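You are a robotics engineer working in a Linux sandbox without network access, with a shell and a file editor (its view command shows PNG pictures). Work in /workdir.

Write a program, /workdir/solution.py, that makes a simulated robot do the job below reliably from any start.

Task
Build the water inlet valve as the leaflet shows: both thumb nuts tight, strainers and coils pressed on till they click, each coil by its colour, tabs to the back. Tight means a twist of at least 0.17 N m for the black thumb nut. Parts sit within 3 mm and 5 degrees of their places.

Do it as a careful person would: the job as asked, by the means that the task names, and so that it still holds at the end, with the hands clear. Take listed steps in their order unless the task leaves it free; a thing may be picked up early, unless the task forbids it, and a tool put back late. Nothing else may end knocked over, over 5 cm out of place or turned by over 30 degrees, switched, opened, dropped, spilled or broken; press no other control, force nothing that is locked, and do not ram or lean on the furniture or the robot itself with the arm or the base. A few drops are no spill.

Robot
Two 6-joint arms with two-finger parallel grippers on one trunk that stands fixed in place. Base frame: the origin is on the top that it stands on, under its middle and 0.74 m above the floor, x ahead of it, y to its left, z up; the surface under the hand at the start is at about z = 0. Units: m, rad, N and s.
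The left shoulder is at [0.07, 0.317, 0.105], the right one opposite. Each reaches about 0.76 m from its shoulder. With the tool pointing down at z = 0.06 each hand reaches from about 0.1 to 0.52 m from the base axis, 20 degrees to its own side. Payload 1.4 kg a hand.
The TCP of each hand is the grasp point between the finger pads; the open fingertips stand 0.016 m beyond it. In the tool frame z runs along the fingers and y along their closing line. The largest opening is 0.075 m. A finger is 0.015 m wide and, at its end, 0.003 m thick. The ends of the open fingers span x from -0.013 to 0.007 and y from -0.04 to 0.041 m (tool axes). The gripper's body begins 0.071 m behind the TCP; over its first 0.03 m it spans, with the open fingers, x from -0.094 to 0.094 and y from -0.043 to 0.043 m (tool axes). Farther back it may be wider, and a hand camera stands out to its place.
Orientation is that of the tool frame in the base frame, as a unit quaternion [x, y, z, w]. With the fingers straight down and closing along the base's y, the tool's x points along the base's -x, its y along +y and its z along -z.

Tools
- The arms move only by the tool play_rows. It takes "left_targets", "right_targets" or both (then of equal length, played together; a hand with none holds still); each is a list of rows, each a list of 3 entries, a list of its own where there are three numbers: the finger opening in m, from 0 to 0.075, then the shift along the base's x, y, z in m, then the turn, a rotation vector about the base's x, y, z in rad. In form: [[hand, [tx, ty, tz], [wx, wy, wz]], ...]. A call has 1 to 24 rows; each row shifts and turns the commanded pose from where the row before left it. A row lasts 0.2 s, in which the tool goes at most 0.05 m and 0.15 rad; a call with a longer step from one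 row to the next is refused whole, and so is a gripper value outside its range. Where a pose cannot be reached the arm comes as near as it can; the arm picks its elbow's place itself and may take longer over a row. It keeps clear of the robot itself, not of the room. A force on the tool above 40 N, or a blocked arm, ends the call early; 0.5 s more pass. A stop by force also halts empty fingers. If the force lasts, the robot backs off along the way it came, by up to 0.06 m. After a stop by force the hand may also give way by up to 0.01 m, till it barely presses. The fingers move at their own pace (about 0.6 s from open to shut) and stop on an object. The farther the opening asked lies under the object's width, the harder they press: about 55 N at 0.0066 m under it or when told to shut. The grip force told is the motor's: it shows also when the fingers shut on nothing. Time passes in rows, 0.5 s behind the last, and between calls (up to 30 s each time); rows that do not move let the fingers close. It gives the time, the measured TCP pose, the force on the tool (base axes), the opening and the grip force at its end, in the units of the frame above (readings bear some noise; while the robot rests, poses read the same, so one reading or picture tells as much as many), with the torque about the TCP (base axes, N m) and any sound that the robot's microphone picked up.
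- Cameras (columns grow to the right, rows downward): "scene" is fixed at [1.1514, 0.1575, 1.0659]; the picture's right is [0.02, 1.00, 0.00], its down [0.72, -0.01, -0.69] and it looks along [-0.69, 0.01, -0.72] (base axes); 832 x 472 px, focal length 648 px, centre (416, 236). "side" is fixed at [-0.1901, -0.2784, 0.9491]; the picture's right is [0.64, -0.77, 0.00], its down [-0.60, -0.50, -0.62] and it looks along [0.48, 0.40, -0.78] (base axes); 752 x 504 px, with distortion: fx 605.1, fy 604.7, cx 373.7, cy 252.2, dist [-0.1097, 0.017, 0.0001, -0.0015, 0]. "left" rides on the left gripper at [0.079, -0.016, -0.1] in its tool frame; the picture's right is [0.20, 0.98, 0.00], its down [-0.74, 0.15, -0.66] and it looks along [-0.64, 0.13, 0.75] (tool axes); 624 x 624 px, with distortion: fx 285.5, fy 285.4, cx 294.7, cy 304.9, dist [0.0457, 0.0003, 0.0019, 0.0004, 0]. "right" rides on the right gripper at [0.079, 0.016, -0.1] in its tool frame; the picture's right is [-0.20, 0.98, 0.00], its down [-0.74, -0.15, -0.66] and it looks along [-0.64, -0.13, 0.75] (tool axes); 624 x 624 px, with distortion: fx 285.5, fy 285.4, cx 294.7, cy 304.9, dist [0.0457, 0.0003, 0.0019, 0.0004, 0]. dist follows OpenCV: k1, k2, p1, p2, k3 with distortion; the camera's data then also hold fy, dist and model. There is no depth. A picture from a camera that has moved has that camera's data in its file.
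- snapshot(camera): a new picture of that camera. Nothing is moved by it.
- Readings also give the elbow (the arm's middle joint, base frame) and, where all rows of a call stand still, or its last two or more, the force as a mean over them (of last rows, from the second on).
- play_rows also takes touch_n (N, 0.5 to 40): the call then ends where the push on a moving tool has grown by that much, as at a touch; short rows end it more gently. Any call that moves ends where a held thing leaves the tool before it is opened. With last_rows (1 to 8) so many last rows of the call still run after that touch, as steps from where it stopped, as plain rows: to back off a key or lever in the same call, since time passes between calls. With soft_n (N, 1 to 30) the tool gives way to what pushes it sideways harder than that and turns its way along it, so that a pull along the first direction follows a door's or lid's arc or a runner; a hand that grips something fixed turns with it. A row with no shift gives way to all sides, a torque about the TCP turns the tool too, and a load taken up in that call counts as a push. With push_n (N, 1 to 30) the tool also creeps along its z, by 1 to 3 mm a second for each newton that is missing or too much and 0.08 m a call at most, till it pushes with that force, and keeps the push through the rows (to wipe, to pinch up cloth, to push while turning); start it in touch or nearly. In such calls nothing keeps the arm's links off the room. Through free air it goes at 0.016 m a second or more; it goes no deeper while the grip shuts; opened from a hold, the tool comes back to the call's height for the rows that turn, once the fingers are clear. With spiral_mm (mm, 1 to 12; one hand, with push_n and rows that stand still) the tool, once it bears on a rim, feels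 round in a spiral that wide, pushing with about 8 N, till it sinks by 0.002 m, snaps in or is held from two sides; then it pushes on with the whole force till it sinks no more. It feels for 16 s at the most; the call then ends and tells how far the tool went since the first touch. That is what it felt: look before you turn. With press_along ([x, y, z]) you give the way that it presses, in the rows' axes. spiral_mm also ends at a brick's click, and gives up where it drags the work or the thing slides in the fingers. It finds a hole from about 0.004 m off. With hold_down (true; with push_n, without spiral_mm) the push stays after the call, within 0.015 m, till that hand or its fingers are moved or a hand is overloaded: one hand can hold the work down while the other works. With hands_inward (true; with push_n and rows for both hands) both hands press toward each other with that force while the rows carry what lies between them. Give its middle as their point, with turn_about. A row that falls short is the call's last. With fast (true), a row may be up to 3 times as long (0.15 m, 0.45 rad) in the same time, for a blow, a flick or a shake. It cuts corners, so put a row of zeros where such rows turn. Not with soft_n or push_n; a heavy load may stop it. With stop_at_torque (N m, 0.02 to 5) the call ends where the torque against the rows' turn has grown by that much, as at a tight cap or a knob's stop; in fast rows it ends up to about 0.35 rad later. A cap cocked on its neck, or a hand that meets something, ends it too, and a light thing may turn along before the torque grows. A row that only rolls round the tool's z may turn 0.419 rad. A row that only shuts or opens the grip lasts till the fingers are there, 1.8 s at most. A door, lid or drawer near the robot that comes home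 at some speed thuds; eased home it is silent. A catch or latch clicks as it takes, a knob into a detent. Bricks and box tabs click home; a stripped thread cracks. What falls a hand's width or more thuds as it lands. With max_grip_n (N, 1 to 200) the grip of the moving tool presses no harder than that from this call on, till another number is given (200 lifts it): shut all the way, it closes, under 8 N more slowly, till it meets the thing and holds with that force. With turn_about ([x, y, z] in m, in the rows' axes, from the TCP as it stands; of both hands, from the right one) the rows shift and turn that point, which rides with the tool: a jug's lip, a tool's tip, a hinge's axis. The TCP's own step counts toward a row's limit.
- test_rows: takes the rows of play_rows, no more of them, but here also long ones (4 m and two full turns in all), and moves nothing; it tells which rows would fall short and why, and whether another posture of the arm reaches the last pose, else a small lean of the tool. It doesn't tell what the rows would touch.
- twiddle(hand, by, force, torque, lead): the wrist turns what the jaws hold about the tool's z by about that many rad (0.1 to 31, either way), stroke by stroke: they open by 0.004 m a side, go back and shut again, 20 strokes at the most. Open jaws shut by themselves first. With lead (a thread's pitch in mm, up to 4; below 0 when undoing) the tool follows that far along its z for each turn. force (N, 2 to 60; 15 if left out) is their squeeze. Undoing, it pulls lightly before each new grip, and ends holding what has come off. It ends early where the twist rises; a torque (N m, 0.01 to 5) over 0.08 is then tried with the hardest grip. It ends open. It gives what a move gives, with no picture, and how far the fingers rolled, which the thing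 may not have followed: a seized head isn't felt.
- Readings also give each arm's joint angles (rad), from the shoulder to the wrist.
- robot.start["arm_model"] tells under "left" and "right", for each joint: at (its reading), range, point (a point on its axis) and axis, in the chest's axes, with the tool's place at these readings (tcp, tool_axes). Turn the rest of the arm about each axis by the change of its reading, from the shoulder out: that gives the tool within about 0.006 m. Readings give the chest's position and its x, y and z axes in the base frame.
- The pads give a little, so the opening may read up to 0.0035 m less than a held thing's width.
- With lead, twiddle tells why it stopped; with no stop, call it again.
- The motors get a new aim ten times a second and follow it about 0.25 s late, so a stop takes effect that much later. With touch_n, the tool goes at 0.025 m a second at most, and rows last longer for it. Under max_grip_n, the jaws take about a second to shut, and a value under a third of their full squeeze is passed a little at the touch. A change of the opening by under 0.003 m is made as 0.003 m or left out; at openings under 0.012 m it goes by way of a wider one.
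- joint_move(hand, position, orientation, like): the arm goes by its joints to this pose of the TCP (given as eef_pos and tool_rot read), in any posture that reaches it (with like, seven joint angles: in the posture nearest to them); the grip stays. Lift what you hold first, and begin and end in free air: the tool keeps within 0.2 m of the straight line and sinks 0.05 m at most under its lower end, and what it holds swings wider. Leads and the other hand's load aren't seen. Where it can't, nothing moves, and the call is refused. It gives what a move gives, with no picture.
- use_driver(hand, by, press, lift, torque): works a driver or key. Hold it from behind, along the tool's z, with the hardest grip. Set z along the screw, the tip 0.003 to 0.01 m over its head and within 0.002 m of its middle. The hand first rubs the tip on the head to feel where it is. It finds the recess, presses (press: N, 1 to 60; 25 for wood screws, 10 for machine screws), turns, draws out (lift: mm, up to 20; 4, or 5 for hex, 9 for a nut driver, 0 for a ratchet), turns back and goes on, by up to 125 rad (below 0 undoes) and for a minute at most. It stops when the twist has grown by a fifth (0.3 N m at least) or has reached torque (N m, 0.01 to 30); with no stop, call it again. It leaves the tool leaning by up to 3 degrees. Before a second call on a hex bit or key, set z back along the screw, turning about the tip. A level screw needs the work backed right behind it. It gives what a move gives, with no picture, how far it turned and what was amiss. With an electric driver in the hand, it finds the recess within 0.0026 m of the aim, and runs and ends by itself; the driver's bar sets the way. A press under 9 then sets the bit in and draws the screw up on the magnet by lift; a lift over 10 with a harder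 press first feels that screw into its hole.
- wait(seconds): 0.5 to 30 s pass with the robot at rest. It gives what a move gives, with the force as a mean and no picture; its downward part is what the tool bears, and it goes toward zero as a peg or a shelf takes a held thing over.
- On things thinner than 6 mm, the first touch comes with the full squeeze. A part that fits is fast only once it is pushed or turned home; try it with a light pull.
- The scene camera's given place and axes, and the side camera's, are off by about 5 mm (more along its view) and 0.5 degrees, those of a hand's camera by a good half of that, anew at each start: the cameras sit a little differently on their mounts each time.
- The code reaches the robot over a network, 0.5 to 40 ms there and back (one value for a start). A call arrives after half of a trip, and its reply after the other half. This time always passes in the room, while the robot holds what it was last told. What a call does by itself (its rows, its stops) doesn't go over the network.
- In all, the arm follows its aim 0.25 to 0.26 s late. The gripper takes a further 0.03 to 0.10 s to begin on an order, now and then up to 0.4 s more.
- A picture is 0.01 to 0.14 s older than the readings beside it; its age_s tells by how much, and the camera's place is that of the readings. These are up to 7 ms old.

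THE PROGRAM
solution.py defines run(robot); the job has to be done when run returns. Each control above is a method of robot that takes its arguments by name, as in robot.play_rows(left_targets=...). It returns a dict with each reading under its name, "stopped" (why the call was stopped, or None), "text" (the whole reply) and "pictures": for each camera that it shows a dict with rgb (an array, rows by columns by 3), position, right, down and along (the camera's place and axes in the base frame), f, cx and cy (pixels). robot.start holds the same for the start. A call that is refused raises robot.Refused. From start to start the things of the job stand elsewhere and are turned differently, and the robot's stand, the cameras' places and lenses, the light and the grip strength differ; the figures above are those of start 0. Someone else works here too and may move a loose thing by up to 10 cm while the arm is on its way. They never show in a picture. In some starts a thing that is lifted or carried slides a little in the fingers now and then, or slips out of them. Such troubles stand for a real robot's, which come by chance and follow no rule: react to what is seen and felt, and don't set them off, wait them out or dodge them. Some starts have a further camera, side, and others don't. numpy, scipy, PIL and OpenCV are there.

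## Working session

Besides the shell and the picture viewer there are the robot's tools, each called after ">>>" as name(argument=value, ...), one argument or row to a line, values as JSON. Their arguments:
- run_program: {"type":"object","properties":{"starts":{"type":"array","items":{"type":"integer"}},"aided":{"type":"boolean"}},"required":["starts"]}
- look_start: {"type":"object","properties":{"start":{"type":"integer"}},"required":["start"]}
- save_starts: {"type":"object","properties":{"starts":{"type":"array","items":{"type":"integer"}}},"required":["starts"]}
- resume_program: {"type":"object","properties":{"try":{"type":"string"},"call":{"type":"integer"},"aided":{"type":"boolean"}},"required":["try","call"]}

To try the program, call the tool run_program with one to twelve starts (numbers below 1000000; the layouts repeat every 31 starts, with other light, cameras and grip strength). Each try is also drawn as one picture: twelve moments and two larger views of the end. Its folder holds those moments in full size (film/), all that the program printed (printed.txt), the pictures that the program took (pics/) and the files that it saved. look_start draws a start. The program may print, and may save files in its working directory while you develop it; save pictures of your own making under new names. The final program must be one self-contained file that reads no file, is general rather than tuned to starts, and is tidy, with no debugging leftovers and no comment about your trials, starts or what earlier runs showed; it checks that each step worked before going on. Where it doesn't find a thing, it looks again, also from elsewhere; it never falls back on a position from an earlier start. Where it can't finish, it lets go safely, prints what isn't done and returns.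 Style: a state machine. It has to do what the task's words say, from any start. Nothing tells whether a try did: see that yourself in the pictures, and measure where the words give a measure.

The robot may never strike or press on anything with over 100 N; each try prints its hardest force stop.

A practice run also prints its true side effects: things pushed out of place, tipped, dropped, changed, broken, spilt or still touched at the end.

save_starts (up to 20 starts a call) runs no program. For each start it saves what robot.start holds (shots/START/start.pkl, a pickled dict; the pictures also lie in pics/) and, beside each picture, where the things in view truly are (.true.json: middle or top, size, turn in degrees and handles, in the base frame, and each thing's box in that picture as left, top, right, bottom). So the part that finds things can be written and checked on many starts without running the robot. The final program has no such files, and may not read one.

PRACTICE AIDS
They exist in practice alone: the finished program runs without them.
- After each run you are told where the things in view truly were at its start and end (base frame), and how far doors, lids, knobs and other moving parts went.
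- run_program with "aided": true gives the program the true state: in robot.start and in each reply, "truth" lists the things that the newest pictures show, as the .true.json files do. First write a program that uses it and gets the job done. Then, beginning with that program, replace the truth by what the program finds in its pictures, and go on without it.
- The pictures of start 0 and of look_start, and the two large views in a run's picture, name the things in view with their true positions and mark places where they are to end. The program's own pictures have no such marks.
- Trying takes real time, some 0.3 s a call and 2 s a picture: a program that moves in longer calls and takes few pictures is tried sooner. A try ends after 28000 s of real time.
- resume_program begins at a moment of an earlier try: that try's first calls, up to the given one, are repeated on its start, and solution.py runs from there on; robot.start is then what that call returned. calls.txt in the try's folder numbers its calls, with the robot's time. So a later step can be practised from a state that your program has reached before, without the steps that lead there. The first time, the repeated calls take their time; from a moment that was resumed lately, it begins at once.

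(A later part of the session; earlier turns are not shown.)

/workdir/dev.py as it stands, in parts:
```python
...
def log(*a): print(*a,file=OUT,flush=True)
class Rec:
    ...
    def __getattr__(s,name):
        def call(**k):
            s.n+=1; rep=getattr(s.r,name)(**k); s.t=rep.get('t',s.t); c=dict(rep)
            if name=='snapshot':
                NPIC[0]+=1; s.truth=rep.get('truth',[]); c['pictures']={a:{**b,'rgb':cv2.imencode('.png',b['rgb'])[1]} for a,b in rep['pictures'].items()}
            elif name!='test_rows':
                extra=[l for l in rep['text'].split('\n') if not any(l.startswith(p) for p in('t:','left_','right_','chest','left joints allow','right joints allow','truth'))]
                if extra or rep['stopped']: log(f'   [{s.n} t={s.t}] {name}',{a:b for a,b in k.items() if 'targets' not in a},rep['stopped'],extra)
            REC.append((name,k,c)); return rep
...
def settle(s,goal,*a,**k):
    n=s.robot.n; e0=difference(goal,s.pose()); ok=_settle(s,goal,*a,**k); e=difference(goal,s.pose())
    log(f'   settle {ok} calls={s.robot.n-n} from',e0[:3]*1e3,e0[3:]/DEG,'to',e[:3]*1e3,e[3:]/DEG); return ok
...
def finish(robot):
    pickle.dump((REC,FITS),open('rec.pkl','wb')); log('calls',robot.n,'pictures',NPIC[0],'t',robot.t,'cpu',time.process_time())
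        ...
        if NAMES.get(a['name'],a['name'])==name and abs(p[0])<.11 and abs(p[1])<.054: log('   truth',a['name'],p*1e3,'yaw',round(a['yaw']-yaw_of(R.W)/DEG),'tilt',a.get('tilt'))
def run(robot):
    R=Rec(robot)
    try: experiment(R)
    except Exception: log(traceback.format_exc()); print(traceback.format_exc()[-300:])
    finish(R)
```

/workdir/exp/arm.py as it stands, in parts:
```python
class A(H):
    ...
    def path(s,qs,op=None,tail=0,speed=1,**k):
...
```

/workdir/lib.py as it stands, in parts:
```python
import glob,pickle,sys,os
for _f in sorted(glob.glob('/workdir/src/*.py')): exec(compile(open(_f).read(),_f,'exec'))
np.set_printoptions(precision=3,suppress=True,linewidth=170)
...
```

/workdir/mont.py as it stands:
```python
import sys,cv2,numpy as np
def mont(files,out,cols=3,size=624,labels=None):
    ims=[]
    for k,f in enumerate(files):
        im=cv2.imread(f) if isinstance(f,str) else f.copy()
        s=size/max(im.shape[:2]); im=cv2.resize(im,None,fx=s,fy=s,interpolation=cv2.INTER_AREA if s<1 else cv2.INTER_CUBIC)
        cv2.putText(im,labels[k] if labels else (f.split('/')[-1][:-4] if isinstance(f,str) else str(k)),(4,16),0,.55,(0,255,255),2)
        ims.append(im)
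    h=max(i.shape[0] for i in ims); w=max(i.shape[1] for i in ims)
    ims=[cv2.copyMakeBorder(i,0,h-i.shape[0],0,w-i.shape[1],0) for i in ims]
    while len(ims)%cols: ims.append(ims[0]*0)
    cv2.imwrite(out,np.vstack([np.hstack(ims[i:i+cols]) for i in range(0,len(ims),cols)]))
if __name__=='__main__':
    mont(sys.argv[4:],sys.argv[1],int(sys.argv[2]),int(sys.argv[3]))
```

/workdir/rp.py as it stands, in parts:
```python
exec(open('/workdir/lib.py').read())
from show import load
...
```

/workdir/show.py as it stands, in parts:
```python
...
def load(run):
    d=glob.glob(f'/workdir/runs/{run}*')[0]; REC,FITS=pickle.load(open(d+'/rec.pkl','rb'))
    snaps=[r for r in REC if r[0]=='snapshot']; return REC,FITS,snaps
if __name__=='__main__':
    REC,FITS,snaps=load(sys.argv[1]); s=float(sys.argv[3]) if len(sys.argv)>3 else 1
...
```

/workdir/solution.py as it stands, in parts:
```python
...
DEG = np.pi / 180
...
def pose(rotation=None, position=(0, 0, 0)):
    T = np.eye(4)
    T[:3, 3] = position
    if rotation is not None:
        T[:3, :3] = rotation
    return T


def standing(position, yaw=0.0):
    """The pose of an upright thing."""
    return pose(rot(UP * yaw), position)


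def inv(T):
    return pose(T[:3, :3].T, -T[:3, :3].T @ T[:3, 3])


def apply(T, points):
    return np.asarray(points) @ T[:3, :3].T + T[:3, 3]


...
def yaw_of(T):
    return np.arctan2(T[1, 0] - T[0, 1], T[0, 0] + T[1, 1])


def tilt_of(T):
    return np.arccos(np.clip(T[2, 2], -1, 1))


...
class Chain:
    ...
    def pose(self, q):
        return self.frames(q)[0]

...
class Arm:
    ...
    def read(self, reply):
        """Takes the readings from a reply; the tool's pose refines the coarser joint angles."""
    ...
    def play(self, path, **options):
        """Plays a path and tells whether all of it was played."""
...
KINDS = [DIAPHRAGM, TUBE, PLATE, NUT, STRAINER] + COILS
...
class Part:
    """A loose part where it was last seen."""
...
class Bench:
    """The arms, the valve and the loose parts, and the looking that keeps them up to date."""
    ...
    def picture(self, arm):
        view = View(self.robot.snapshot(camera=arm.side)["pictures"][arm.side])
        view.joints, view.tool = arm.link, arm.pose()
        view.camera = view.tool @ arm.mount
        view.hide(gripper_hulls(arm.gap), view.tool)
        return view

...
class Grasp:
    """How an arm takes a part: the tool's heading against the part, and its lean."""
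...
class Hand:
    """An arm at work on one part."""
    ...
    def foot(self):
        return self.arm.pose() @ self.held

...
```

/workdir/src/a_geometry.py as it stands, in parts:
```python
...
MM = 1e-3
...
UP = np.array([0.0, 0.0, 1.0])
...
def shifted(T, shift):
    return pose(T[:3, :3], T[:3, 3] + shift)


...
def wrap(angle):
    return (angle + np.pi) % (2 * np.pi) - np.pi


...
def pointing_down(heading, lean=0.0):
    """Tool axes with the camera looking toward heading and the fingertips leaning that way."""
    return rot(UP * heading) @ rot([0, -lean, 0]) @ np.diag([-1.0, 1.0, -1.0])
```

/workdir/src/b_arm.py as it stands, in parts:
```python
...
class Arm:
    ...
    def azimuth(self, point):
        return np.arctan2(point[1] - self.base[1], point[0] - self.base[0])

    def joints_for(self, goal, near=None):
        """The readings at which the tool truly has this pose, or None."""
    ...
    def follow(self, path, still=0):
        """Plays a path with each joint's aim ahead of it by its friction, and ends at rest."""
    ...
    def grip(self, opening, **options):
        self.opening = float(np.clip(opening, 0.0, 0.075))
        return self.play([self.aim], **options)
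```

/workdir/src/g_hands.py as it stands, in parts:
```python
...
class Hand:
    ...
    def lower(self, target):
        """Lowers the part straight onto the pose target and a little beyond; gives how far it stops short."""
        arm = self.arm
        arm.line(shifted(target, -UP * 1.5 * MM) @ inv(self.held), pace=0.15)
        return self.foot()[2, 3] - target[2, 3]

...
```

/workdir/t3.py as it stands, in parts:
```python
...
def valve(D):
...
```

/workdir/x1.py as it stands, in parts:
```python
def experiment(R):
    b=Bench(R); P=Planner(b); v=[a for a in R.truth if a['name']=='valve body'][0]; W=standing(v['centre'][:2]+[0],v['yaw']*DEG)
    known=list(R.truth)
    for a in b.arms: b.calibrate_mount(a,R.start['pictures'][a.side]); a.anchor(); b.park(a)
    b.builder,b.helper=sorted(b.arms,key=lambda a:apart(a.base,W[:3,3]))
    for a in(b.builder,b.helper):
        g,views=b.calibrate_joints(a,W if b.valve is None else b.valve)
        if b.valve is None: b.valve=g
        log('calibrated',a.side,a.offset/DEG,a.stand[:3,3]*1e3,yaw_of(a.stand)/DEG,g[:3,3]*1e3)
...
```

```bash
cd /workdir && cat > mkresume.py <<'E'
"""mkresume.py RUN CALL script.py : solution.py = src + dev + embedded state at that call + script"""
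import sys,glob,pickle,base64,zlib,os,cv2,numpy as np,traceback
d=glob.glob(f'/workdir/runs/{sys.argv[1]}*')[0]; N=int(sys.argv[2]); cache=f'{d}/state_{N}.pkl'
class Halt(BaseException): pass
if not os.path.exists(cache):
    REC=pickle.load(open(d+'/rec.pkl','rb'))[0]
    class Fake:
        Refused=type('Refused',(Exception,),{})
        def __init__(s): s.start=REC[0][2]; s.n=0
        def __getattr__(s,name):
            def call(**k):
                s.n+=1
                if s.n>N: raise Halt()
                nm,_,r=REC[s.n]; assert nm==name,(s.n,nm,name); r=dict(r)
                if nm=='snapshot': r['pictures']={a:{**b,'rgb':cv2.imdecode(b['rgb'],1)} for a,b in r['pictures'].items()}
                return r
            return call
    os.chdir('/tmp'); G={'__name__':'__main__'}; exec(compile(open(d+'/solution.py').read(),'sol','exec'),G)
    try: G['run'](Fake())
    except Halt as e:
        L=[v for f,_ in traceback.walk_tb(e.__traceback__) for v in f.f_locals.values()]
    b=next(v for v in L if isinstance(v,G['Bench'])); h=next((v for v in L[::-1] if isinstance(v,G['Hand'])),None); seat=next((v for v in L[::-1] if isinstance(v,G['Seat'])),None)
    st=dict(start={k:v for k,v in REC[0][2].items() if k not in('pictures','truth')},
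      arms=[{k:v for k,v in a.__dict__.items() if k not in('robot','chain','reply')} for a in b.arms],builder=b.builder.side,active=b.active and b.active.side,valve=b.valve,
      done=[s.done for s in b.seats],parts=[(p.kind.name,p.pose) for p in b.parts],seat=seat and b.seats.index(seat),
      hand=h and dict(side=h.arm.side,kind=h.kind.name,heading=h.grasp.heading,lean=h.grasp.lean,held=h.held,grip_gap=h.grip_gap))
    st['start']['pictures']={k:{**v,'rgb':np.zeros_like(v['rgb'])} for k,v in REC[0][2]['pictures'].items()}
    pickle.dump(st,open(cache,'wb'))
blob=base64.b64encode(zlib.compress(open(cache,'rb').read())).decode()
head=f'''
import base64,zlib
STATE=pickle.loads(zlib.decompress(base64.b64decode({blob!r})))
def restore(R):
    now=R.start; R.start=STATE['start']; b=Bench(R); K={{k.name:k for k in KINDS}}; A={{a.side:a for a in b.arms}}
    for a,s in zip(b.arms,STATE['arms']): a.__dict__.update(s)
    b.builder=A[STATE['builder']]; b.helper=b.arms[b.arms[0] is b.builder]; b.active=A.get(STATE['active']); b.valve=STATE['valve']
    for s,d in zip(b.seats,STATE['done']): s.done=d
    b.parts=[Part(K[n],T) for n,T in STATE['parts']]; h=STATE['hand']; hand=None
    if h: hand=Hand(b,Grasp(A[h['side']],K[h['kind']],h['heading'],h['lean'])); hand.held=h['held']; hand.grip_gap=h['grip_gap']
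    return b,hand,b.seats[STATE['seat']] if STATE['seat'] is not None else None
'''
os.chdir('/workdir')
open('solution.py','w').write(''.join(open(f).read() for f in sorted(glob.glob('src/*.py')))+open('dev.py').read()+head+open(sys.argv[3]).read())
E
cat >> dev.py <<'E'
NAMES={'black thumb nut':'thumb nut'}
def rel(R,b,name):
    v=[a for a in R.truth if a['name']=='valve body']
    if v: R.W=standing(v[0]['centre'][:2]+[0],v[0]['yaw']*DEG)
    if 'W' not in R.__dict__: return
    for a in R.truth:
        p=apply(inv(R.W),a['centre'])
        if NAMES.get(a['name'],a['name'])==name and abs(p[0])<.11 and abs(p[1])<.054: log('   truth',a['name'],p*1e3,'yaw',round(a['yaw']-yaw_of(R.W)/DEG),'tilt',a.get('tilt'))
def run(robot):
    R=Rec(robot)
    try: experiment(R)
    except Exception: log(traceback.format_exc()); print(traceback.format_exc()[-300:])
    finish(R)
E
python - <<'E'
s=open('/workdir/x1.py').read()
s=s[s.index('def experiment'):s.index('def run(robot)')]
open('/workdir/x1.py','w').write(s)
E
cat > x2.py <<'E'
def experiment(R):
    b,h,seat=restore(R); arm=h.arm; mouth=b.valve@seat.pose(0,seat.kind.mouth)
    arm.play([arm.q])
    for i in range(6):
        rep=R.twiddle(hand=arm.side,by=31,force=20,torque=.2,lead=.8); arm.read(rep); log(' foot',(h.foot()-mouth)[:3,3]*1e3,'gap',arm.gap,'F',arm.force,'q',arm.q,'T',rep[arm.side+'_ft_torque'],'tilt',tilt_of(h.foot())/DEG); b.picture(arm); rel(R,b,'thumb nut'); rel(R,b,'clamp plate')
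        if 'room' not in rep['text'] and rep['stopped']: break
E
python mkresume.py 012_start23 502 x2.py && python -c "import solution"; rm -f log.txt
```

```text
(no output)
```

>>> resume_program(
  try="012_start23",
  call=502,
  aided=true,
)

```text
start 23: the program ran to its end; ended at 888 s after 7 calls; force stops 0; side effects: valve nut is still touched; picture: runs/013_start23/film.png
truly, at the start (base frame, m): valve body middle [0.29, -0.073, 0.033], turned -26.0 degrees; diaphragm middle [0.124, 0.221, 0.007], turned -11.0 degrees; guide tube middle [0.326, 0.28, 0.027], turned -90.0 degrees; diaphragm middle [0.256, 0.21, 0.011], turned -90.0 degrees; guide tube middle [0.326, 0.21, 0.027], turned -90.0 degrees; diaphragm middle [0.256, 0.14, 0.011], turned -90.0 degrees; guide tube middle [0.326, 0.14, 0.027], turned -90.0 degrees; clamp plate middle [0.354, -0.35, 0.018], turned -90.0 degrees; black thumb nut middle [0.421, -0.29, 0.011], turned -90.0 degrees; strainer middle [0.396, 0.225, 0.013], turned -90.0 degrees; black thumb nut middle [0.421, -0.37, 0.011], turned -90.0 degrees; strainer middle [0.396, 0.155, 0.013], turned -90.0 degrees; red coil middle [0.239, -0.368, 0.019], turned -48.0 degrees; white coil middle [0.269, -0.458, 0.019], turned -15.0 degrees; blue coil middle [0.26, -0.278, 0.019], turned -90.0 degrees; coil tray middle [0.334, -0.35, 0.008], turned -90.0 degrees
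truly, at the end (base frame, m): valve body middle [0.29, -0.073, 0.033], turned -26.0 degrees; diaphragm middle [0.296, -0.06, 0.04], turned -85.0 degrees; guide tube middle [0.338, -0.079, 0.06], turned -176.0 degrees; diaphragm middle [0.338, -0.081, 0.04], turned -146.0 degrees; guide tube middle [0.296, -0.06, 0.06], turned -160.0 degrees; diaphragm middle [0.255, -0.04, 0.04], turned 152.0 degrees; guide tube middle [0.254, -0.039, 0.06], turned -145.0 degrees; clamp plate middle [0.295, -0.06, 0.053], turned 154.0 degrees; black thumb nut middle [0.17, 0.008, 0.007], turned 129.0 degrees; strainer middle [0.396, 0.225, 0.013], turned -90.0 degrees; black thumb nut middle [0.376, -0.098, 0.066], turned -19.0 degrees; strainer middle [0.396, 0.155, 0.013], turned -90.0 degrees; red coil middle [0.239, -0.368, 0.019], turned -48.0 degrees; white coil middle [0.269, -0.458, 0.019], turned -15.0 degrees; blue coil middle [0.259, -0.278, 0.019], turned -90.0 degrees; valve leaflet middle [0.597, -0.108, 0.133], turned -89.0 degrees
```

```bash
cd /workdir && cut -c1-260 runs/013_start23/log.txt; python show.py 013_start23 1,2,3 2 180,170,420,350
```

```text
   [2 t=830.5] twiddle {'hand': 'right', 'by': 31, 'force': 20, 'torque': 0.2, 'lead': 0.8} None ['fingers rolled: 2.426', 'strokes: 5']
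 foot [  0.04   0.34 -15.08] gap 0.0746 F [5.5 3.2 1.5] q [0.44 0.37 1.61 1.22 1.56 2.05] T [-0.06, -0.01, 0.01] tilt 1.2188456770887806
   truth black thumb nut [87.8  13.89 66.  ] yaw -109 tilt 0
   truth clamp plate [-1.2  13.88 53.  ] yaw 181 tilt 0
   [4 t=864.0] twiddle {'hand': 'right', 'by': 31, 'force': 20, 'torque': 0.2, 'lead': 0.8} the arm has no room for the strokes ['fingers rolled: 0.052', 'strokes: 3', 'stopped: the arm has no room for the strokes']
 foot [ -0.15  -3.29 -14.46] gap 0.0238 F [4.2 1.5 3.6] q [0.43 0.38 1.59 1.25 1.56 2.05] T [0.03, 0.03, 0.05] tilt 1.859960285204002
   truth black thumb nut [87.8  13.89 66.  ] yaw -106 tilt 0
   truth clamp plate [-1.2  13.88 53.  ] yaw 181 tilt 0
   [6 t=888.0] twiddle {'hand': 'right', 'by': 31, 'force': 20, 'torque': 0.2, 'lead': 0.8} the grip shut on nothing ['fingers rolled: 0.0', 'strokes: 0', 'stopped: the grip shut on nothing']
 foot [  4.76 -16.37 -14.97] gap 0.0 F [4.3 1.2 2.6] q [0.41 0.38 1.59 1.26 1.61 2.05] T [0.0, 0.07, 0.03] tilt 1.9066614064681873
   truth black thumb nut [88.26 15.23 66.  ] yaw 7 tilt 0
   truth clamp plate [-1.2  13.88 53.  ] yaw 180 tilt 0
calls 7 pictures 3 t 888.0 cpu 1.1233118
```

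View /workdir/v/s.png

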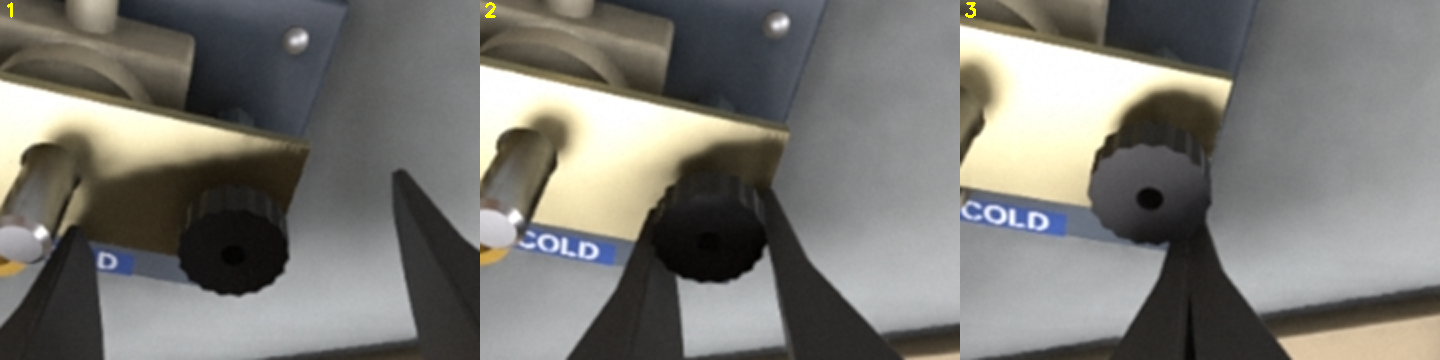

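```bash
cd /workdir && cat > x2.py <<'E'
def experiment(R):
    b,h,seat=restore(R); arm=h.arm; mouth=b.valve@seat.pose(0,seat.kind.mouth); S=arm.side
    def st(tag): log(tag,'foot',(h.foot()-mouth)[:3,3]*1e3,'gap',arm.gap,arm.reply[S+'_gripper_force'],'F',arm.force,'T',arm.reply[S+'_ft_torque'],'q6 %.3f'%arm.q[5],'lag',(arm.aim-arm.q)/DEG,'t',R.t)
    axis=h.foot()[:3,3].copy()
    h.lower(shifted(mouth,-UP*8*MM)); st('lowered'); b.picture(arm); rel(R,b,'thumb nut')
    arm.play([arm.q]); z=arm.pose()[2,3]; az=arm.azimuth(axis)
    def tool(a): return pose(pointing_down(az-a),[axis[0],axis[1],z])
    def arc(a0,a1):
        n=int(abs(a1-a0)/.14)+1; q=arm.q; P=[]
        for a in np.linspace(a0,a1,n+1)[1:]: q=arm.joints_for(tool(a),q); P.append(q)
        return P
    def now(): T=arm.pose(); return wrap(az-np.arctan2(-T[0,1],T[1,1]))
    for i in range(13):
        if i==0: arm.grip(0,max_grip_n=10)
        arm.follow(arc(now(),1.95)); st(f'stroke {i}'); b.picture(arm); rel(R,b,'thumb nut')
        arm.grip(.04); arm.follow(arc(now(),-1.95)); st('  back'); arm.settle(tool(-1.95),1.5*MM,1.5*MM,2*DEG); arm.grip(0,max_grip_n=10); st('  grip')
    arm.grip(0,max_grip_n=200); st('hard')
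    for k in range(14):
        aim=arm.q.copy(); aim[5]+=(1+.5*k)*DEG; arm.play([aim,aim]); st(f'twist {1+.5*k}')
        if k%3==0: b.picture(arm); rel(R,b,'thumb nut')
E
python mkresume.py 012_start23 502 x2.py && python -c "import solution"; rm -f log.txt
```

```text
(no output)
```

>>> resume_program(
  try="012_start23",
  call=502,
  aided=true,
)

```text
start 23: the program ran to its end; ended at 1028 s after 138 calls; force stops 0; side effects: valve nut is still touched; picture: runs/014_start23/film.png
truly, at the start (base frame, m): valve body middle [0.29, -0.073, 0.033], turned -26.0 degrees; diaphragm middle [0.124, 0.221, 0.007], turned -11.0 degrees; guide tube middle [0.326, 0.28, 0.027], turned -90.0 degrees; diaphragm middle [0.256, 0.21, 0.011], turned -90.0 degrees; guide tube middle [0.326, 0.21, 0.027], turned -90.0 degrees; diaphragm middle [0.256, 0.14, 0.011], turned -90.0 degrees; guide tube middle [0.326, 0.14, 0.027], turned -90.0 degrees; clamp plate middle [0.354, -0.35, 0.018], turned -90.0 degrees; black thumb nut middle [0.421, -0.29, 0.011], turned -90.0 degrees; strainer middle [0.396, 0.225, 0.013], turned -90.0 degrees; black thumb nut middle [0.421, -0.37, 0.011], turned -90.0 degrees; strainer middle [0.396, 0.155, 0.013], turned -90.0 degrees; red coil middle [0.239, -0.368, 0.019], turned -48.0 degrees; white coil middle [0.269, -0.458, 0.019], turned -15.0 degrees; blue coil middle [0.26, -0.278, 0.019], turned -90.0 degrees; coil tray middle [0.334, -0.35, 0.008], turned -90.0 degrees
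truly, at the end (base frame, m): valve body middle [0.29, -0.073, 0.033], turned -26.0 degrees; guide tube middle [0.337, -0.08, 0.06], turned -176.0 degrees; guide tube middle [0.296, -0.06, 0.06], turned -161.0 degrees; guide tube middle [0.255, -0.039, 0.06], turned -146.0 degrees; clamp plate middle [0.296, -0.059, 0.053], turned 154.0 degrees; black thumb nut middle [0.17, 0.008, 0.007], turned 129.0 degrees; strainer middle [0.396, 0.225, 0.013], turned -90.0 degrees; black thumb nut middle [0.375, -0.099, 0.061], turned -43.0 degrees; strainer middle [0.396, 0.155, 0.013], turned -90.0 degrees; red coil middle [0.239, -0.368, 0.019], turned -48.0 degrees; white coil middle [0.269, -0.458, 0.019], turned -15.0 degrees; blue coil middle [0.259, -0.278, 0.019], turned -90.0 degrees; valve leaflet middle [0.597, -0.108, 0.133], turned -89.0 degrees; coil tray middle [0.334, -0.35, 0.008], turned -90.0 degrees; seal tray middle [0.334, 0.21, 0.007], turned -90.0 degrees
```

```bash
cd /workdir && cut -c1-230 runs/014_start23/log.txt
```

```text
lowered foot [-0.82  1.57 -7.37] gap 0.0233 49.9 F [2.1 2.6 4.2] T [-0.04, 0.16, 0.02] q6 -0.258 lag [-0.01  0.1   0.32 -0.38  0.35  0.63] t 760.4
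   truth black thumb nut [87.8  13.89 66.  ] yaw 1 tilt 0
stroke 0 foot [ 0.1   3.08 -7.01] gap 0.0239 13.2 F [ 1.9  0.3 -0.4] T [0.02, -0.19, 0.1] q6 1.834 lag [-0.02 -0.18  0.23  0.5   0.17  1.07] t 766.9
   truth black thumb nut [87.8  13.89 66.  ] yaw -127 tilt 0
  back foot [ -0.26  -3.64 -10.68] gap 0.0398 0.0 F [ 2.8  2.9 -0.2] T [-0.03, 0.03, -0.05] q6 -1.822 lag [ 0.19 -0.56 -0.   -0.18 -0.15 -0.19] t 775.4
   settle True calls=3 from [-0.66  3.1   3.4 ] [ 0.48 -0.5   0.66] to [-0.67 -0.39  0.26] [-0.87 -0.3   0.55]
  grip foot [-0.26  0.28 -7.54] gap 0.0242 11.8 F [2.1 1.  0.1] T [0.07, -0.06, -0.01] q6 -1.824 lag [-0.01 -0.02 -0.04  0.04  0.01  0.07] t 780.6
stroke 1 foot [-0.25  2.05 -8.4 ] gap 0.0242 12.0 F [3.1 1.  0.6] T [0.03, -0.17, 0.08] q6 1.834 lag [-0.   -0.77  0.81 -0.2  -0.04  1.12] t 787.9
   truth black thumb nut [87.8  13.89 65.  ] yaw 12 tilt 0
  back foot [-0.1  -2.94 -9.89] gap 0.0402 0.1 F [1.5 0.5 0.2] T [-0.03, 0.01, -0.05] q6 -1.825 lag [ 0.21 -0.6   0.27 -0.39  0.01 -0.  ] t 796.6
   settle True calls=1 from [-0.85  2.46  2.6 ] [ 0.34 -0.58  0.49] to [ 0.94 -0.51  0.19] [-0.91 -0.89  0.46]
  grip foot [-1.61  0.95 -7.47] gap 0.0242 9.5 F [-3.9 -0.5  0.5] T [0.09, -0.01, -0.02] q6 -1.827 lag [ 0.07 -0.    0.02  0.13  0.39  0.08] t 799.5
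stroke 2 foot [ 0.29  0.47 -8.47] gap 0.0241 10.3 F [4.6 1.7 0.8] T [-0.02, -0.18, 0.07] q6 1.834 lag [ 0.15 -0.45  0.36  0.16 -0.22  1.09] t 807.0
   truth black thumb nut [87.8  13.89 65.  ] yaw 149 tilt 0
  back foot [-0.16 -3.22 -9.79] gap 0.0401 0.0 F [1.5 1.6 0.4] T [-0.02, 0.01, -0.11] q6 -1.820 lag [ 0.2  -0.61  0.29 -0.41  0.05 -0.3 ] t 815.5
   settle True calls=3 from [-0.79  2.72  2.51] [ 0.38 -0.56  0.79] to [-0.54 -0.62 -0.15] [-0.88 -0.45  0.74]
  grip foot [-0.56  0.43 -7.13] gap 0.0239 12.2 F [ 0.9  0.7 -0.5] T [-0.08, 0.04, -0.03] q6 -1.821 lag [ 0.07  0.08 -0.07  0.2  -0.03  0.03] t 821.1
stroke 3 foot [ 0.23  1.26 -8.15] gap 0.0238 11.7 F [2.8 1.5 1. ] T [-0.01, -0.17, 0.05] q6 1.831 lag [ 0.1  -0.54  0.54  0.09 -0.05  1.27] t 828.5
   truth black thumb nut [87.8  13.89 64.  ] yaw -70 tilt 0
  back foot [-0.53 -3.64 -9.91] gap 0.0398 0.0 F [ 1.4  0.7 -0.1] T [-0.01, 0.0, -0.08] q6 -1.821 lag [ 0.19 -0.61  0.26 -0.5  -0.09 -0.26] t 837.0
   settle True calls=3 from [-0.44  3.1   2.63] [ 0.49 -0.63  0.73] to [-0.29 -0.67  0.26] [-0.88 -0.57  0.66]
  grip foot [-0.94  0.41 -7.64] gap 0.0242 13.3 F [-2.6 -0.8  0.2] T [0.0, -0.01, 0.01] q6 -1.823 lag [-0.   -0.04 -0.    0.07 -0.08  0.05] t 842.4
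stroke 4 foot [ 0.14  0.52 -8.39] gap 0.0242 12.4 F [1.5 0.1 0.2] T [0.0, -0.16, 0.05] q6 1.832 lag [ 0.18 -0.45  0.37  0.15 -0.13  1.21] t 850.0
   truth black thumb nut [87.8  13.89 64.  ] yaw 69 tilt 0
  back foot [ 0.64 -2.57 -9.24] gap 0.0402 0.1 F [5.  3.7 1.7] T [-0.08, 0.03, -0.03] q6 -1.826 lag [ 0.18 -0.81  0.7  -0.66 -0.05  0.04] t 858.4
   settle True calls=1 from [-1.59  2.05  1.96] [ 0.45 -0.57  0.42] to [-0.15 -0.28  0.18] [-0.48 -0.87  0.25]
  grip foot [-0.77  0.22 -7.61] gap 0.024 8.4 F [-2.2 -0.9 -0.4] T [0.1, 0.05, 0.0] q6 -1.832 lag [ 0.09 -0.11  0.08 -0.07 -0.03  0.33] t 861.3
stroke 5 foot [ 0.41  1.15 -8.33] gap 0.0239 8.0 F [4.8 1.8 1.3] T [0.01, -0.13, 0.07] q6 1.827 lag [ 0.25 -0.69  0.68 -0.01  0.13  1.49] t 868.6
   truth black thumb nut [87.8  13.89 63.  ] yaw 206 tilt 0
  back foot [ 0.61 -3.59 -9.19] gap 0.0398 0.0 F [ 3.2  1.9 -0.3] T [-0.04, 0.02, -0.06] q6 -1.822 lag [ 0.22 -0.74  0.59 -0.65 -0.24 -0.19] t 876.9
   settle True calls=3 from [-1.53  3.02  1.91] [ 0.58 -0.5   0.69] to [0.88 0.1  1.09] [-0.43 -1.26  0.11]
  grip foot [-1.19  0.55 -8.31] gap 0.0242 12.3 F [-2.3 -0.1  0.6] T [0.03, -0.11, -0.03] q6 -1.834 lag [ 0.03 -0.13 -0.02  0.18  0.04  0.48] t 882.5
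stroke 6 foot [ 0.41  0.87 -8.96] gap 0.0241 11.5 F [ 1.5  1.4 -0.2] T [0.01, -0.12, 0.03] q6 1.827 lag [ 0.31 -0.82  0.71 -0.06  0.17  1.5 ] t 889.9
   truth black thumb nut [87.8  13.89 63.  ] yaw -14 tilt 0
  back foot [ 0.72 -3.41 -9.75] gap 0.0401 0.0 F [2.6 2.2 0.3] T [0.0, 0.03, -0.07] q6 -1.823 lag [ 0.23 -0.95  0.77 -0.77 -0.21 -0.13] t 898.4
   settle True calls=3 from [-1.69  2.81  2.47] [ 0.66 -0.64  0.64] to [0.21 0.3  1.16] [-0.83 -0.42  0.07]
  grip foot [-0.54  0.26 -8.48] gap 0.0242 10.5 F [-4.6 -3.2 -0.2] T [0.11, -0.06, -0.02] q6 -1.833 lag [ 0.02 -0.21  0.03  0.05  0.08  0.25] t 903.6
stroke 7 foot [ 0.44  1.31 -9.08] gap 0.0242 11.1 F [3.8 1.3 0.6] T [-0.06, -0.15, 0.09] q6 1.826 lag [ 0.25 -0.87  0.76 -0.04  0.17  1.53] t 910.9
   truth black thumb nut [87.8  13.89 62.  ] yaw 124 tilt 0
  back foot [ 1.34 -3.27 -9.27] gap 0.0403 0.0 F [2.1 1.8 0.3] T [-0.03, 0.0, -0.06] q6 -1.827 lag [ 0.28 -0.98  0.92 -0.85 -0.2   0.12] t 919.5
   settle True calls=1 from [-2.3   2.69  1.98] [ 0.62 -0.61  0.44] to [ 0.29 -0.16  0.18] [-0.81 -0.86  0.06]
  grip foot [-1.17  0.27 -7.46] gap 0.0238 12.1 F [-4.  -2.7  0. ] T [0.07, -0.05, 0.01] q6 -1.835 lag [ 0.1  -0.11  0.14 -0.19  0.1   0.45] t 922.6
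stroke 8 foot [-0.04  0.75 -8.44] gap 0.0238 12.0 F [5.  2.4 1.4] T [0.01, -0.18, 0.07] q6 1.826 lag [ 0.21 -1.05  1.21 -0.65 -0.01  1.55] t 929.9
   truth black thumb nut [87.8  13.89 62.  ] yaw -98 tilt 0
  back foot [ 1.18 -2.61 -8.54] gap 0.0397 0.1 F [3.7 3.5 1.2] T [-0.05, 0.02, -0.03] q6 -1.827 lag [ 0.25 -0.97  1.1  -0.99 -0.07  0.1 ] t 938.2
   settle True calls=2 from [-2.15  2.07  1.26] [ 0.49 -0.65  0.43] to [ 0.05  0.14 -0.2 ] [-0.99 -0.26 -0.18]
  grip foot [-0.8  -0.05 -7.08] gap 0.0242 12.2 F [-1.7 -1.2 -1.1] T [-0.11, 0.03, -0.08] q6 -1.840 lag [-0.01  0.01 -0.03 -0.02  0.    0.34] t 942.3
stroke 9 foot [ 0.61  0.2  -8.04] gap 0.0242 11.9 F [4.2 1.8 1.7] T [0.05, -0.07, 0.06] q6 1.826 lag [ 0.22 -1.09  1.39 -0.77 -0.23  1.55] t 949.4
   truth black thumb nut [87.8  13.89 61.  ] yaw 41 tilt 0
  back foot [ 0.99 -3.13 -9.51] gap 0.0403 0.1 F [1.8 3.1 0.2] T [0.0, 0.01, -0.04] q6 -1.829 lag [ 0.28 -0.9   0.76 -0.75 -0.    0.23] t 957.7
   settle True calls=1 from [-1.96  2.58  2.23] [ 0.53 -0.64  0.33] to [-0.62  0.11  1.31] [-0.34 -1.05 -0.03]
  grip foot [-0.66 -0.44 -8.58] gap 0.0241 9.2 F [-4.  -2.1  0.2] T [0.1, -0.04, -0.04] q6 -1.836 lag [ 0.02 -0.3   0.1  -0.13 -0.16  0.36] t 960.8
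stroke 10 foot [-0.09  2.3  -8.05] gap 0.0242 9.9 F [ 1.4  1.  -1.2] T [0.02, -0.12, 0.17] q6 1.820 lag [ 0.13 -1.15  1.38 -0.62  0.24  1.89] t 968.1
   truth black thumb nut [87.8  13.89 61.  ] yaw 1 tilt 0
  back foot [ 1.67 -3.51 -8.76] gap 0.0402 0.0 F [2.8 3.  0.7] T [-0.05, 0.07, -0.04] q6 -1.829 lag [ 0.35 -1.14  1.27 -1.18 -0.11  0.21] t 976.7
   settle True calls=3 from [-2.68  2.9   1.48] [ 0.69 -0.74  0.41] to [-0.21 -0.9  -1.38] [-1.11 -0.84 -0.41]
  grip foot [-1.2   0.66 -5.94] gap 0.024 9.3 F [-4.3 -1.2  0.3] T [-0.14, 0.03, -0.05] q6 -1.844 lag [ 0.04 -0.09  0.47 -0.49  0.03  0.23] t 981.9
   [105 t=986.7] play_rows {} stopped in row 19 (right hand): the held thing left the tool; the commanded pose is now the measured one ['stopped in row 19 (right hand): the held thing left the tool; the commanded pose is now the m
stroke 11 foot [-20.26   1.    -4.49] gap 0.0 38.3 F [ 0.1 -0.4 -0.3] T [-0.02, -0.01, -0.1] q6 0.516 lag [0. 0. 0. 0. 0. 0.] t 986.7
   truth black thumb nut [87.8  13.89 61.  ] yaw 1 tilt 0
  back foot [  1.02  -4.8  -10.45] gap 0.04 0.1 F [ 0.9  1.3 -0.4] T [-0.05, 0.0, -0.02] q6 -1.830 lag [ 0.45 -0.59  0.09 -0.24 -0.18  0.26] t 992.7
   settle True calls=2 from [-1.94  4.26  3.17] [ 0.5  -0.49  0.47] to [-0.35 -1.44 -0.13] [-1.53 -0.84 -0.48]
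  grip foot [-0.87  1.31 -7.11] gap 0.0239 11.8 F [-0.4 -0.1  0.5] T [0.03, 0.01, -0.04] q6 -1.846 lag [0.18 0.02 0.01 0.1  0.27 0.48] t 996.9
   [112 t=1002.8] play_rows {} stopped in row 22 (right hand): the held thing left the tool; the commanded pose is now the measured one ['stopped in row 22 (right hand): the held thing left the tool; the commanded pose is now the 
stroke 12 foot [-17.46  10.26  -4.6 ] gap 0.0 17.4 F [1.1 1.  1. ] T [0.0, -0.01, -0.01] q6 0.930 lag [0. 0. 0. 0. 0. 0.] t 1002.8
   truth black thumb nut [87.8  13.89 61.  ] yaw -3 tilt 0
  back foot [  2.21  -4.23 -10.25] gap 0.04 0.1 F [2.9 2.8 0.4] T [-0.07, 0.03, 0.04] q6 -1.831 lag [ 0.39 -0.83  0.45 -0.34 -0.23  0.33] t 1010.2
   settle True calls=1 from [-3.08  3.63  2.96] [ 0.65 -0.35  0.33] to [-0.21 -0.65 -0.12] [-1.14 -0.91  0.34]
  grip foot [-0.92  0.66 -7.17] gap 0.0242 10.5 F [-2.8 -1.9  0. ] T [-0.11, 0.04, -0.04] q6 -1.830 lag [ 0.13 -0.01  0.05 -0.07  0.16 -0.06] t 1013.1
hard foot [-1.02  0.74 -7.19] gap 0.0236 49.1 F [-4.1 -1.8  0.5] T [-0.09, 0.11, -0.02] q6 -1.831 lag [ 0.12 -0.02  0.06 -0.09  0.2  -0.02] t 1013.8
twist 1.0 foot [-1.06  0.82 -7.27] gap 0.0236 49.3 F [-3.9 -2.7  0.5] T [-0.1, 0.04, 0.01] q6 -1.829 lag [ 0.05 -0.03  0.03 -0.03  0.03  0.89] t 1014.8
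   truth black thumb nut [87.8  13.89 61.  ] yaw -3 tilt 0
twist 1.5 foot [-1.    0.84 -7.3 ] gap 0.0236 48.8 F [-1.6 -1.3  0. ] T [-0.12, 0.06, 0.17] q6 -1.827 lag [ 0.    0.02 -0.04  0.06 -0.06  1.4 ] t 1015.8
twist 2.0 foot [-0.97  0.85 -7.27] gap 0.0236 49.2 F [-1.1 -0.2 -0.8] T [-0.28, 0.11, 0.21] q6 -1.826 lag [ 0.02  0.04 -0.05  0.07  0.03  1.92] t 1016.7
twist 2.5 foot [-1.    0.89 -7.26] gap 0.0236 49.1 F [-0.9 -0.5 -0.2] T [-0.26, 0.16, 0.26] q6 -1.822 lag [ 0.02 -0.01  0.02  0.01  0.06  2.27] t 1017.7
   truth black thumb nut [87.8  13.89 61.  ] yaw -4 tilt 0
twist 3.0 foot [-0.97  0.82 -7.28] gap 0.0236 48.5 F [ 0.5 -0.4  0.1] T [-0.13, 0.04, 0.27] q6 -1.815 lag [-0.01 -0.01  0.01  0.05  0.    2.61] t 1018.7
twist 3.5 foot [-0.85  0.73 -7.27] gap 0.0236 49.5 F [-0.9  0.1 -0.3] T [-0.34, 0.14, 0.28] q6 -1.801 lag [-0.02 -0.    0.    0.14  0.01  2.67] t 1019.6
twist 4.0 foot [-0.94  0.83 -7.09] gap 0.0236 49.1 F [0.9 0.4 0.2] T [-0.25, 0.13, 0.32] q6 -1.779 lag [0.03 0.03 0.   0.2  0.11 2.74] t 1020.6
   truth black thumb nut [87.8  13.89 61.  ] yaw -5 tilt 0
twist 4.5 foot [-0.87  0.83 -7.09] gap 0.0235 48.4 F [0.2 0.7 1.2] T [-0.29, 0.11, 0.33] q6 -1.749 lag [-0.02 -0.    0.01  0.29  0.07  2.81] t 1021.6
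twist 5.0 foot [-0.69  0.88 -7.07] gap 0.0234 48.0 F [-0.6  0.2  1. ] T [-0.19, 0.15, 0.28] q6 -1.710 lag [ 0.01  0.01 -0.    0.42  0.07  2.76] t 1022.6
twist 5.5 foot [-0.46  0.74 -7.05] gap 0.0233 47.5 F [-1.7 -0.9 -0.1] T [-0.26, 0.17, 0.33] q6 -1.665 lag [-0.02 -0.04  0.05  0.4   0.01  2.96] t 1023.5
   truth black thumb nut [87.8  13.89 61.  ] yaw -7 tilt 0
twist 6.0 foot [-0.48  0.99 -7.07] gap 0.0233 48.2 F [ 0.1  0.3 -0.2] T [-0.28, 0.2, 0.33] q6 -1.614 lag [ 0.01  0.04 -0.05  0.57  0.12  3.08] t 1024.6
twist 6.5 foot [-0.6   1.29 -7.13] gap 0.0233 48.0 F [-0.1  0.4 -1.2] T [-0.3, 0.26, 0.34] q6 -1.566 lag [ 0.02 -0.04  0.06  0.43  0.12  3.74] t 1025.5
twist 7.0 foot [-0.51  1.45 -7.15] gap 0.0233 47.5 F [ 0.1  0.1 -0.3] T [-0.31, 0.4, 0.38] q6 -1.503 lag [-0.   -0.    0.    0.65  0.01  3.4 ] t 1026.5
   truth black thumb nut [87.8  13.89 61.  ] yaw -14 tilt 0
twist 7.5 foot [-0.47  1.74 -7.13] gap 0.0233 47.6 F [-0.4 -0.8 -0.2] T [-0.31, 0.32, 0.43] q6 -1.442 lag [ 0.02  0.01 -0.    0.65 -0.    3.95] t 1027.5
calls 138 pictures 19 t 1027.5 cpu 2.113439666
```

```bash
cd /workdir && cat > x2.py <<'E'
def experiment(R):
    b,h,seat=restore(R); arm=h.arm; mouth=b.valve@seat.pose(0,seat.kind.mouth); S=arm.side
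    def st(tag): log(tag,'foot',(h.foot()-mouth)[:3,3]*1e3,'gap',arm.gap,arm.reply[S+'_gripper_force'],'F',arm.force,'T',arm.reply[S+'_ft_torque'],'a %.1f'%(now()/DEG),'lag',(arm.aim-arm.q)/DEG,'t',R.t)
    axis=h.foot()[:3,3].copy(); az=arm.azimuth(axis)
    def now(): T=arm.pose(); return wrap(az-np.arctan2(-T[0,1],T[1,1]))
    h.lower(shifted(mouth,-UP*8*MM)); st('lowered'); b.picture(arm); rel(R,b,'thumb nut')
    arm.play([arm.q]); z=arm.pose()[2,3]-1*MM
    log(R.test_rows(right_targets=[[0,[.0123456,0,0.01],[0,0,.0123456]]])['text'])
    def tool(a): return pose(pointing_down(az-a),[axis[0],axis[1],z])
    def arc(a0,a1,step=.14):
        n=int(abs(a1-a0)/step)+1; q=arm.q; P=[]
        for a in np.linspace(a0,a1,n+1)[1:]: q=arm.joints_for(tool(a),q); P.append(q)
        return P
    stops=0
    for i in range(13):
        ok=arm.play(arc(now(),1.6),stop_at_torque=.1); st(f'stroke {i}')
        if not ok: b.picture(arm); rel(R,b,'thumb nut'); stops+=1
        arm.grip(.04); arm.follow(arc(now(),-1.6)); arm.settle(tool(-1.6),1.5*MM,1.5*MM,2*DEG); arm.grip(0)
        if not ok and i>8: break
    a0=now()
    for k in range(1,26):
        arm.play(arc(a0+k*4*DEG,a0+k*4*DEG)*2); st(f'twist {4*k}')
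        if k%2==0: b.picture(arm); rel(R,b,'thumb nut')
E
python mkresume.py 012_start23 502 x2.py && python -c "import solution"; rm -f log.txt
```

```text
(no output)
```

>>> resume_program(
  try="012_start23",
  call=502,
  aided=true,
)

```text
start 23: the program ran to its end; ended at 1010 s after 125 calls; force stops 0; side effects: valve nut is still touched; picture: runs/015_start23/film.png
truly, at the start (base frame, m): valve body middle [0.29, -0.073, 0.033], turned -26.0 degrees; diaphragm middle [0.124, 0.221, 0.007], turned -11.0 degrees; guide tube middle [0.326, 0.28, 0.027], turned -90.0 degrees; diaphragm middle [0.256, 0.21, 0.011], turned -90.0 degrees; guide tube middle [0.326, 0.21, 0.027], turned -90.0 degrees; diaphragm middle [0.256, 0.14, 0.011], turned -90.0 degrees; guide tube middle [0.326, 0.14, 0.027], turned -90.0 degrees; clamp plate middle [0.354, -0.35, 0.018], turned -90.0 degrees; black thumb nut middle [0.421, -0.29, 0.011], turned -90.0 degrees; strainer middle [0.396, 0.225, 0.013], turned -90.0 degrees; black thumb nut middle [0.421, -0.37, 0.011], turned -90.0 degrees; strainer middle [0.396, 0.155, 0.013], turned -90.0 degrees; red coil middle [0.239, -0.368, 0.019], turned -48.0 degrees; white coil middle [0.269, -0.458, 0.019], turned -15.0 degrees; blue coil middle [0.26, -0.278, 0.019], turned -90.0 degrees; coil tray middle [0.334, -0.35, 0.008], turned -90.0 degrees
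truly, at the end (base frame, m): valve body middle [0.29, -0.073, 0.033], turned -26.0 degrees; guide tube middle [0.337, -0.08, 0.06], turned -177.0 degrees; guide tube middle [0.295, -0.06, 0.06], turned -161.0 degrees; guide tube middle [0.255, -0.039, 0.06], turned -146.0 degrees; clamp plate middle [0.296, -0.06, 0.053], turned 153.0 degrees; black thumb nut middle [0.17, 0.008, 0.007], turned 129.0 degrees; strainer middle [0.396, 0.225, 0.013], turned -90.0 degrees; black thumb nut middle [0.375, -0.099, 0.061], turned -77.0 degrees; strainer middle [0.396, 0.155, 0.013], turned -90.0 degrees; red coil middle [0.239, -0.368, 0.019], turned -48.0 degrees; white coil middle [0.269, -0.458, 0.019], turned -15.0 degrees; blue coil middle [0.259, -0.278, 0.019], turned -90.0 degrees; valve leaflet middle [0.597, -0.108, 0.133], turned -89.0 degrees; coil tray middle [0.334, -0.35, 0.008], turned -90.0 degrees; seal tray middle [0.334, 0.21, 0.007], turned -90.0 degrees
```

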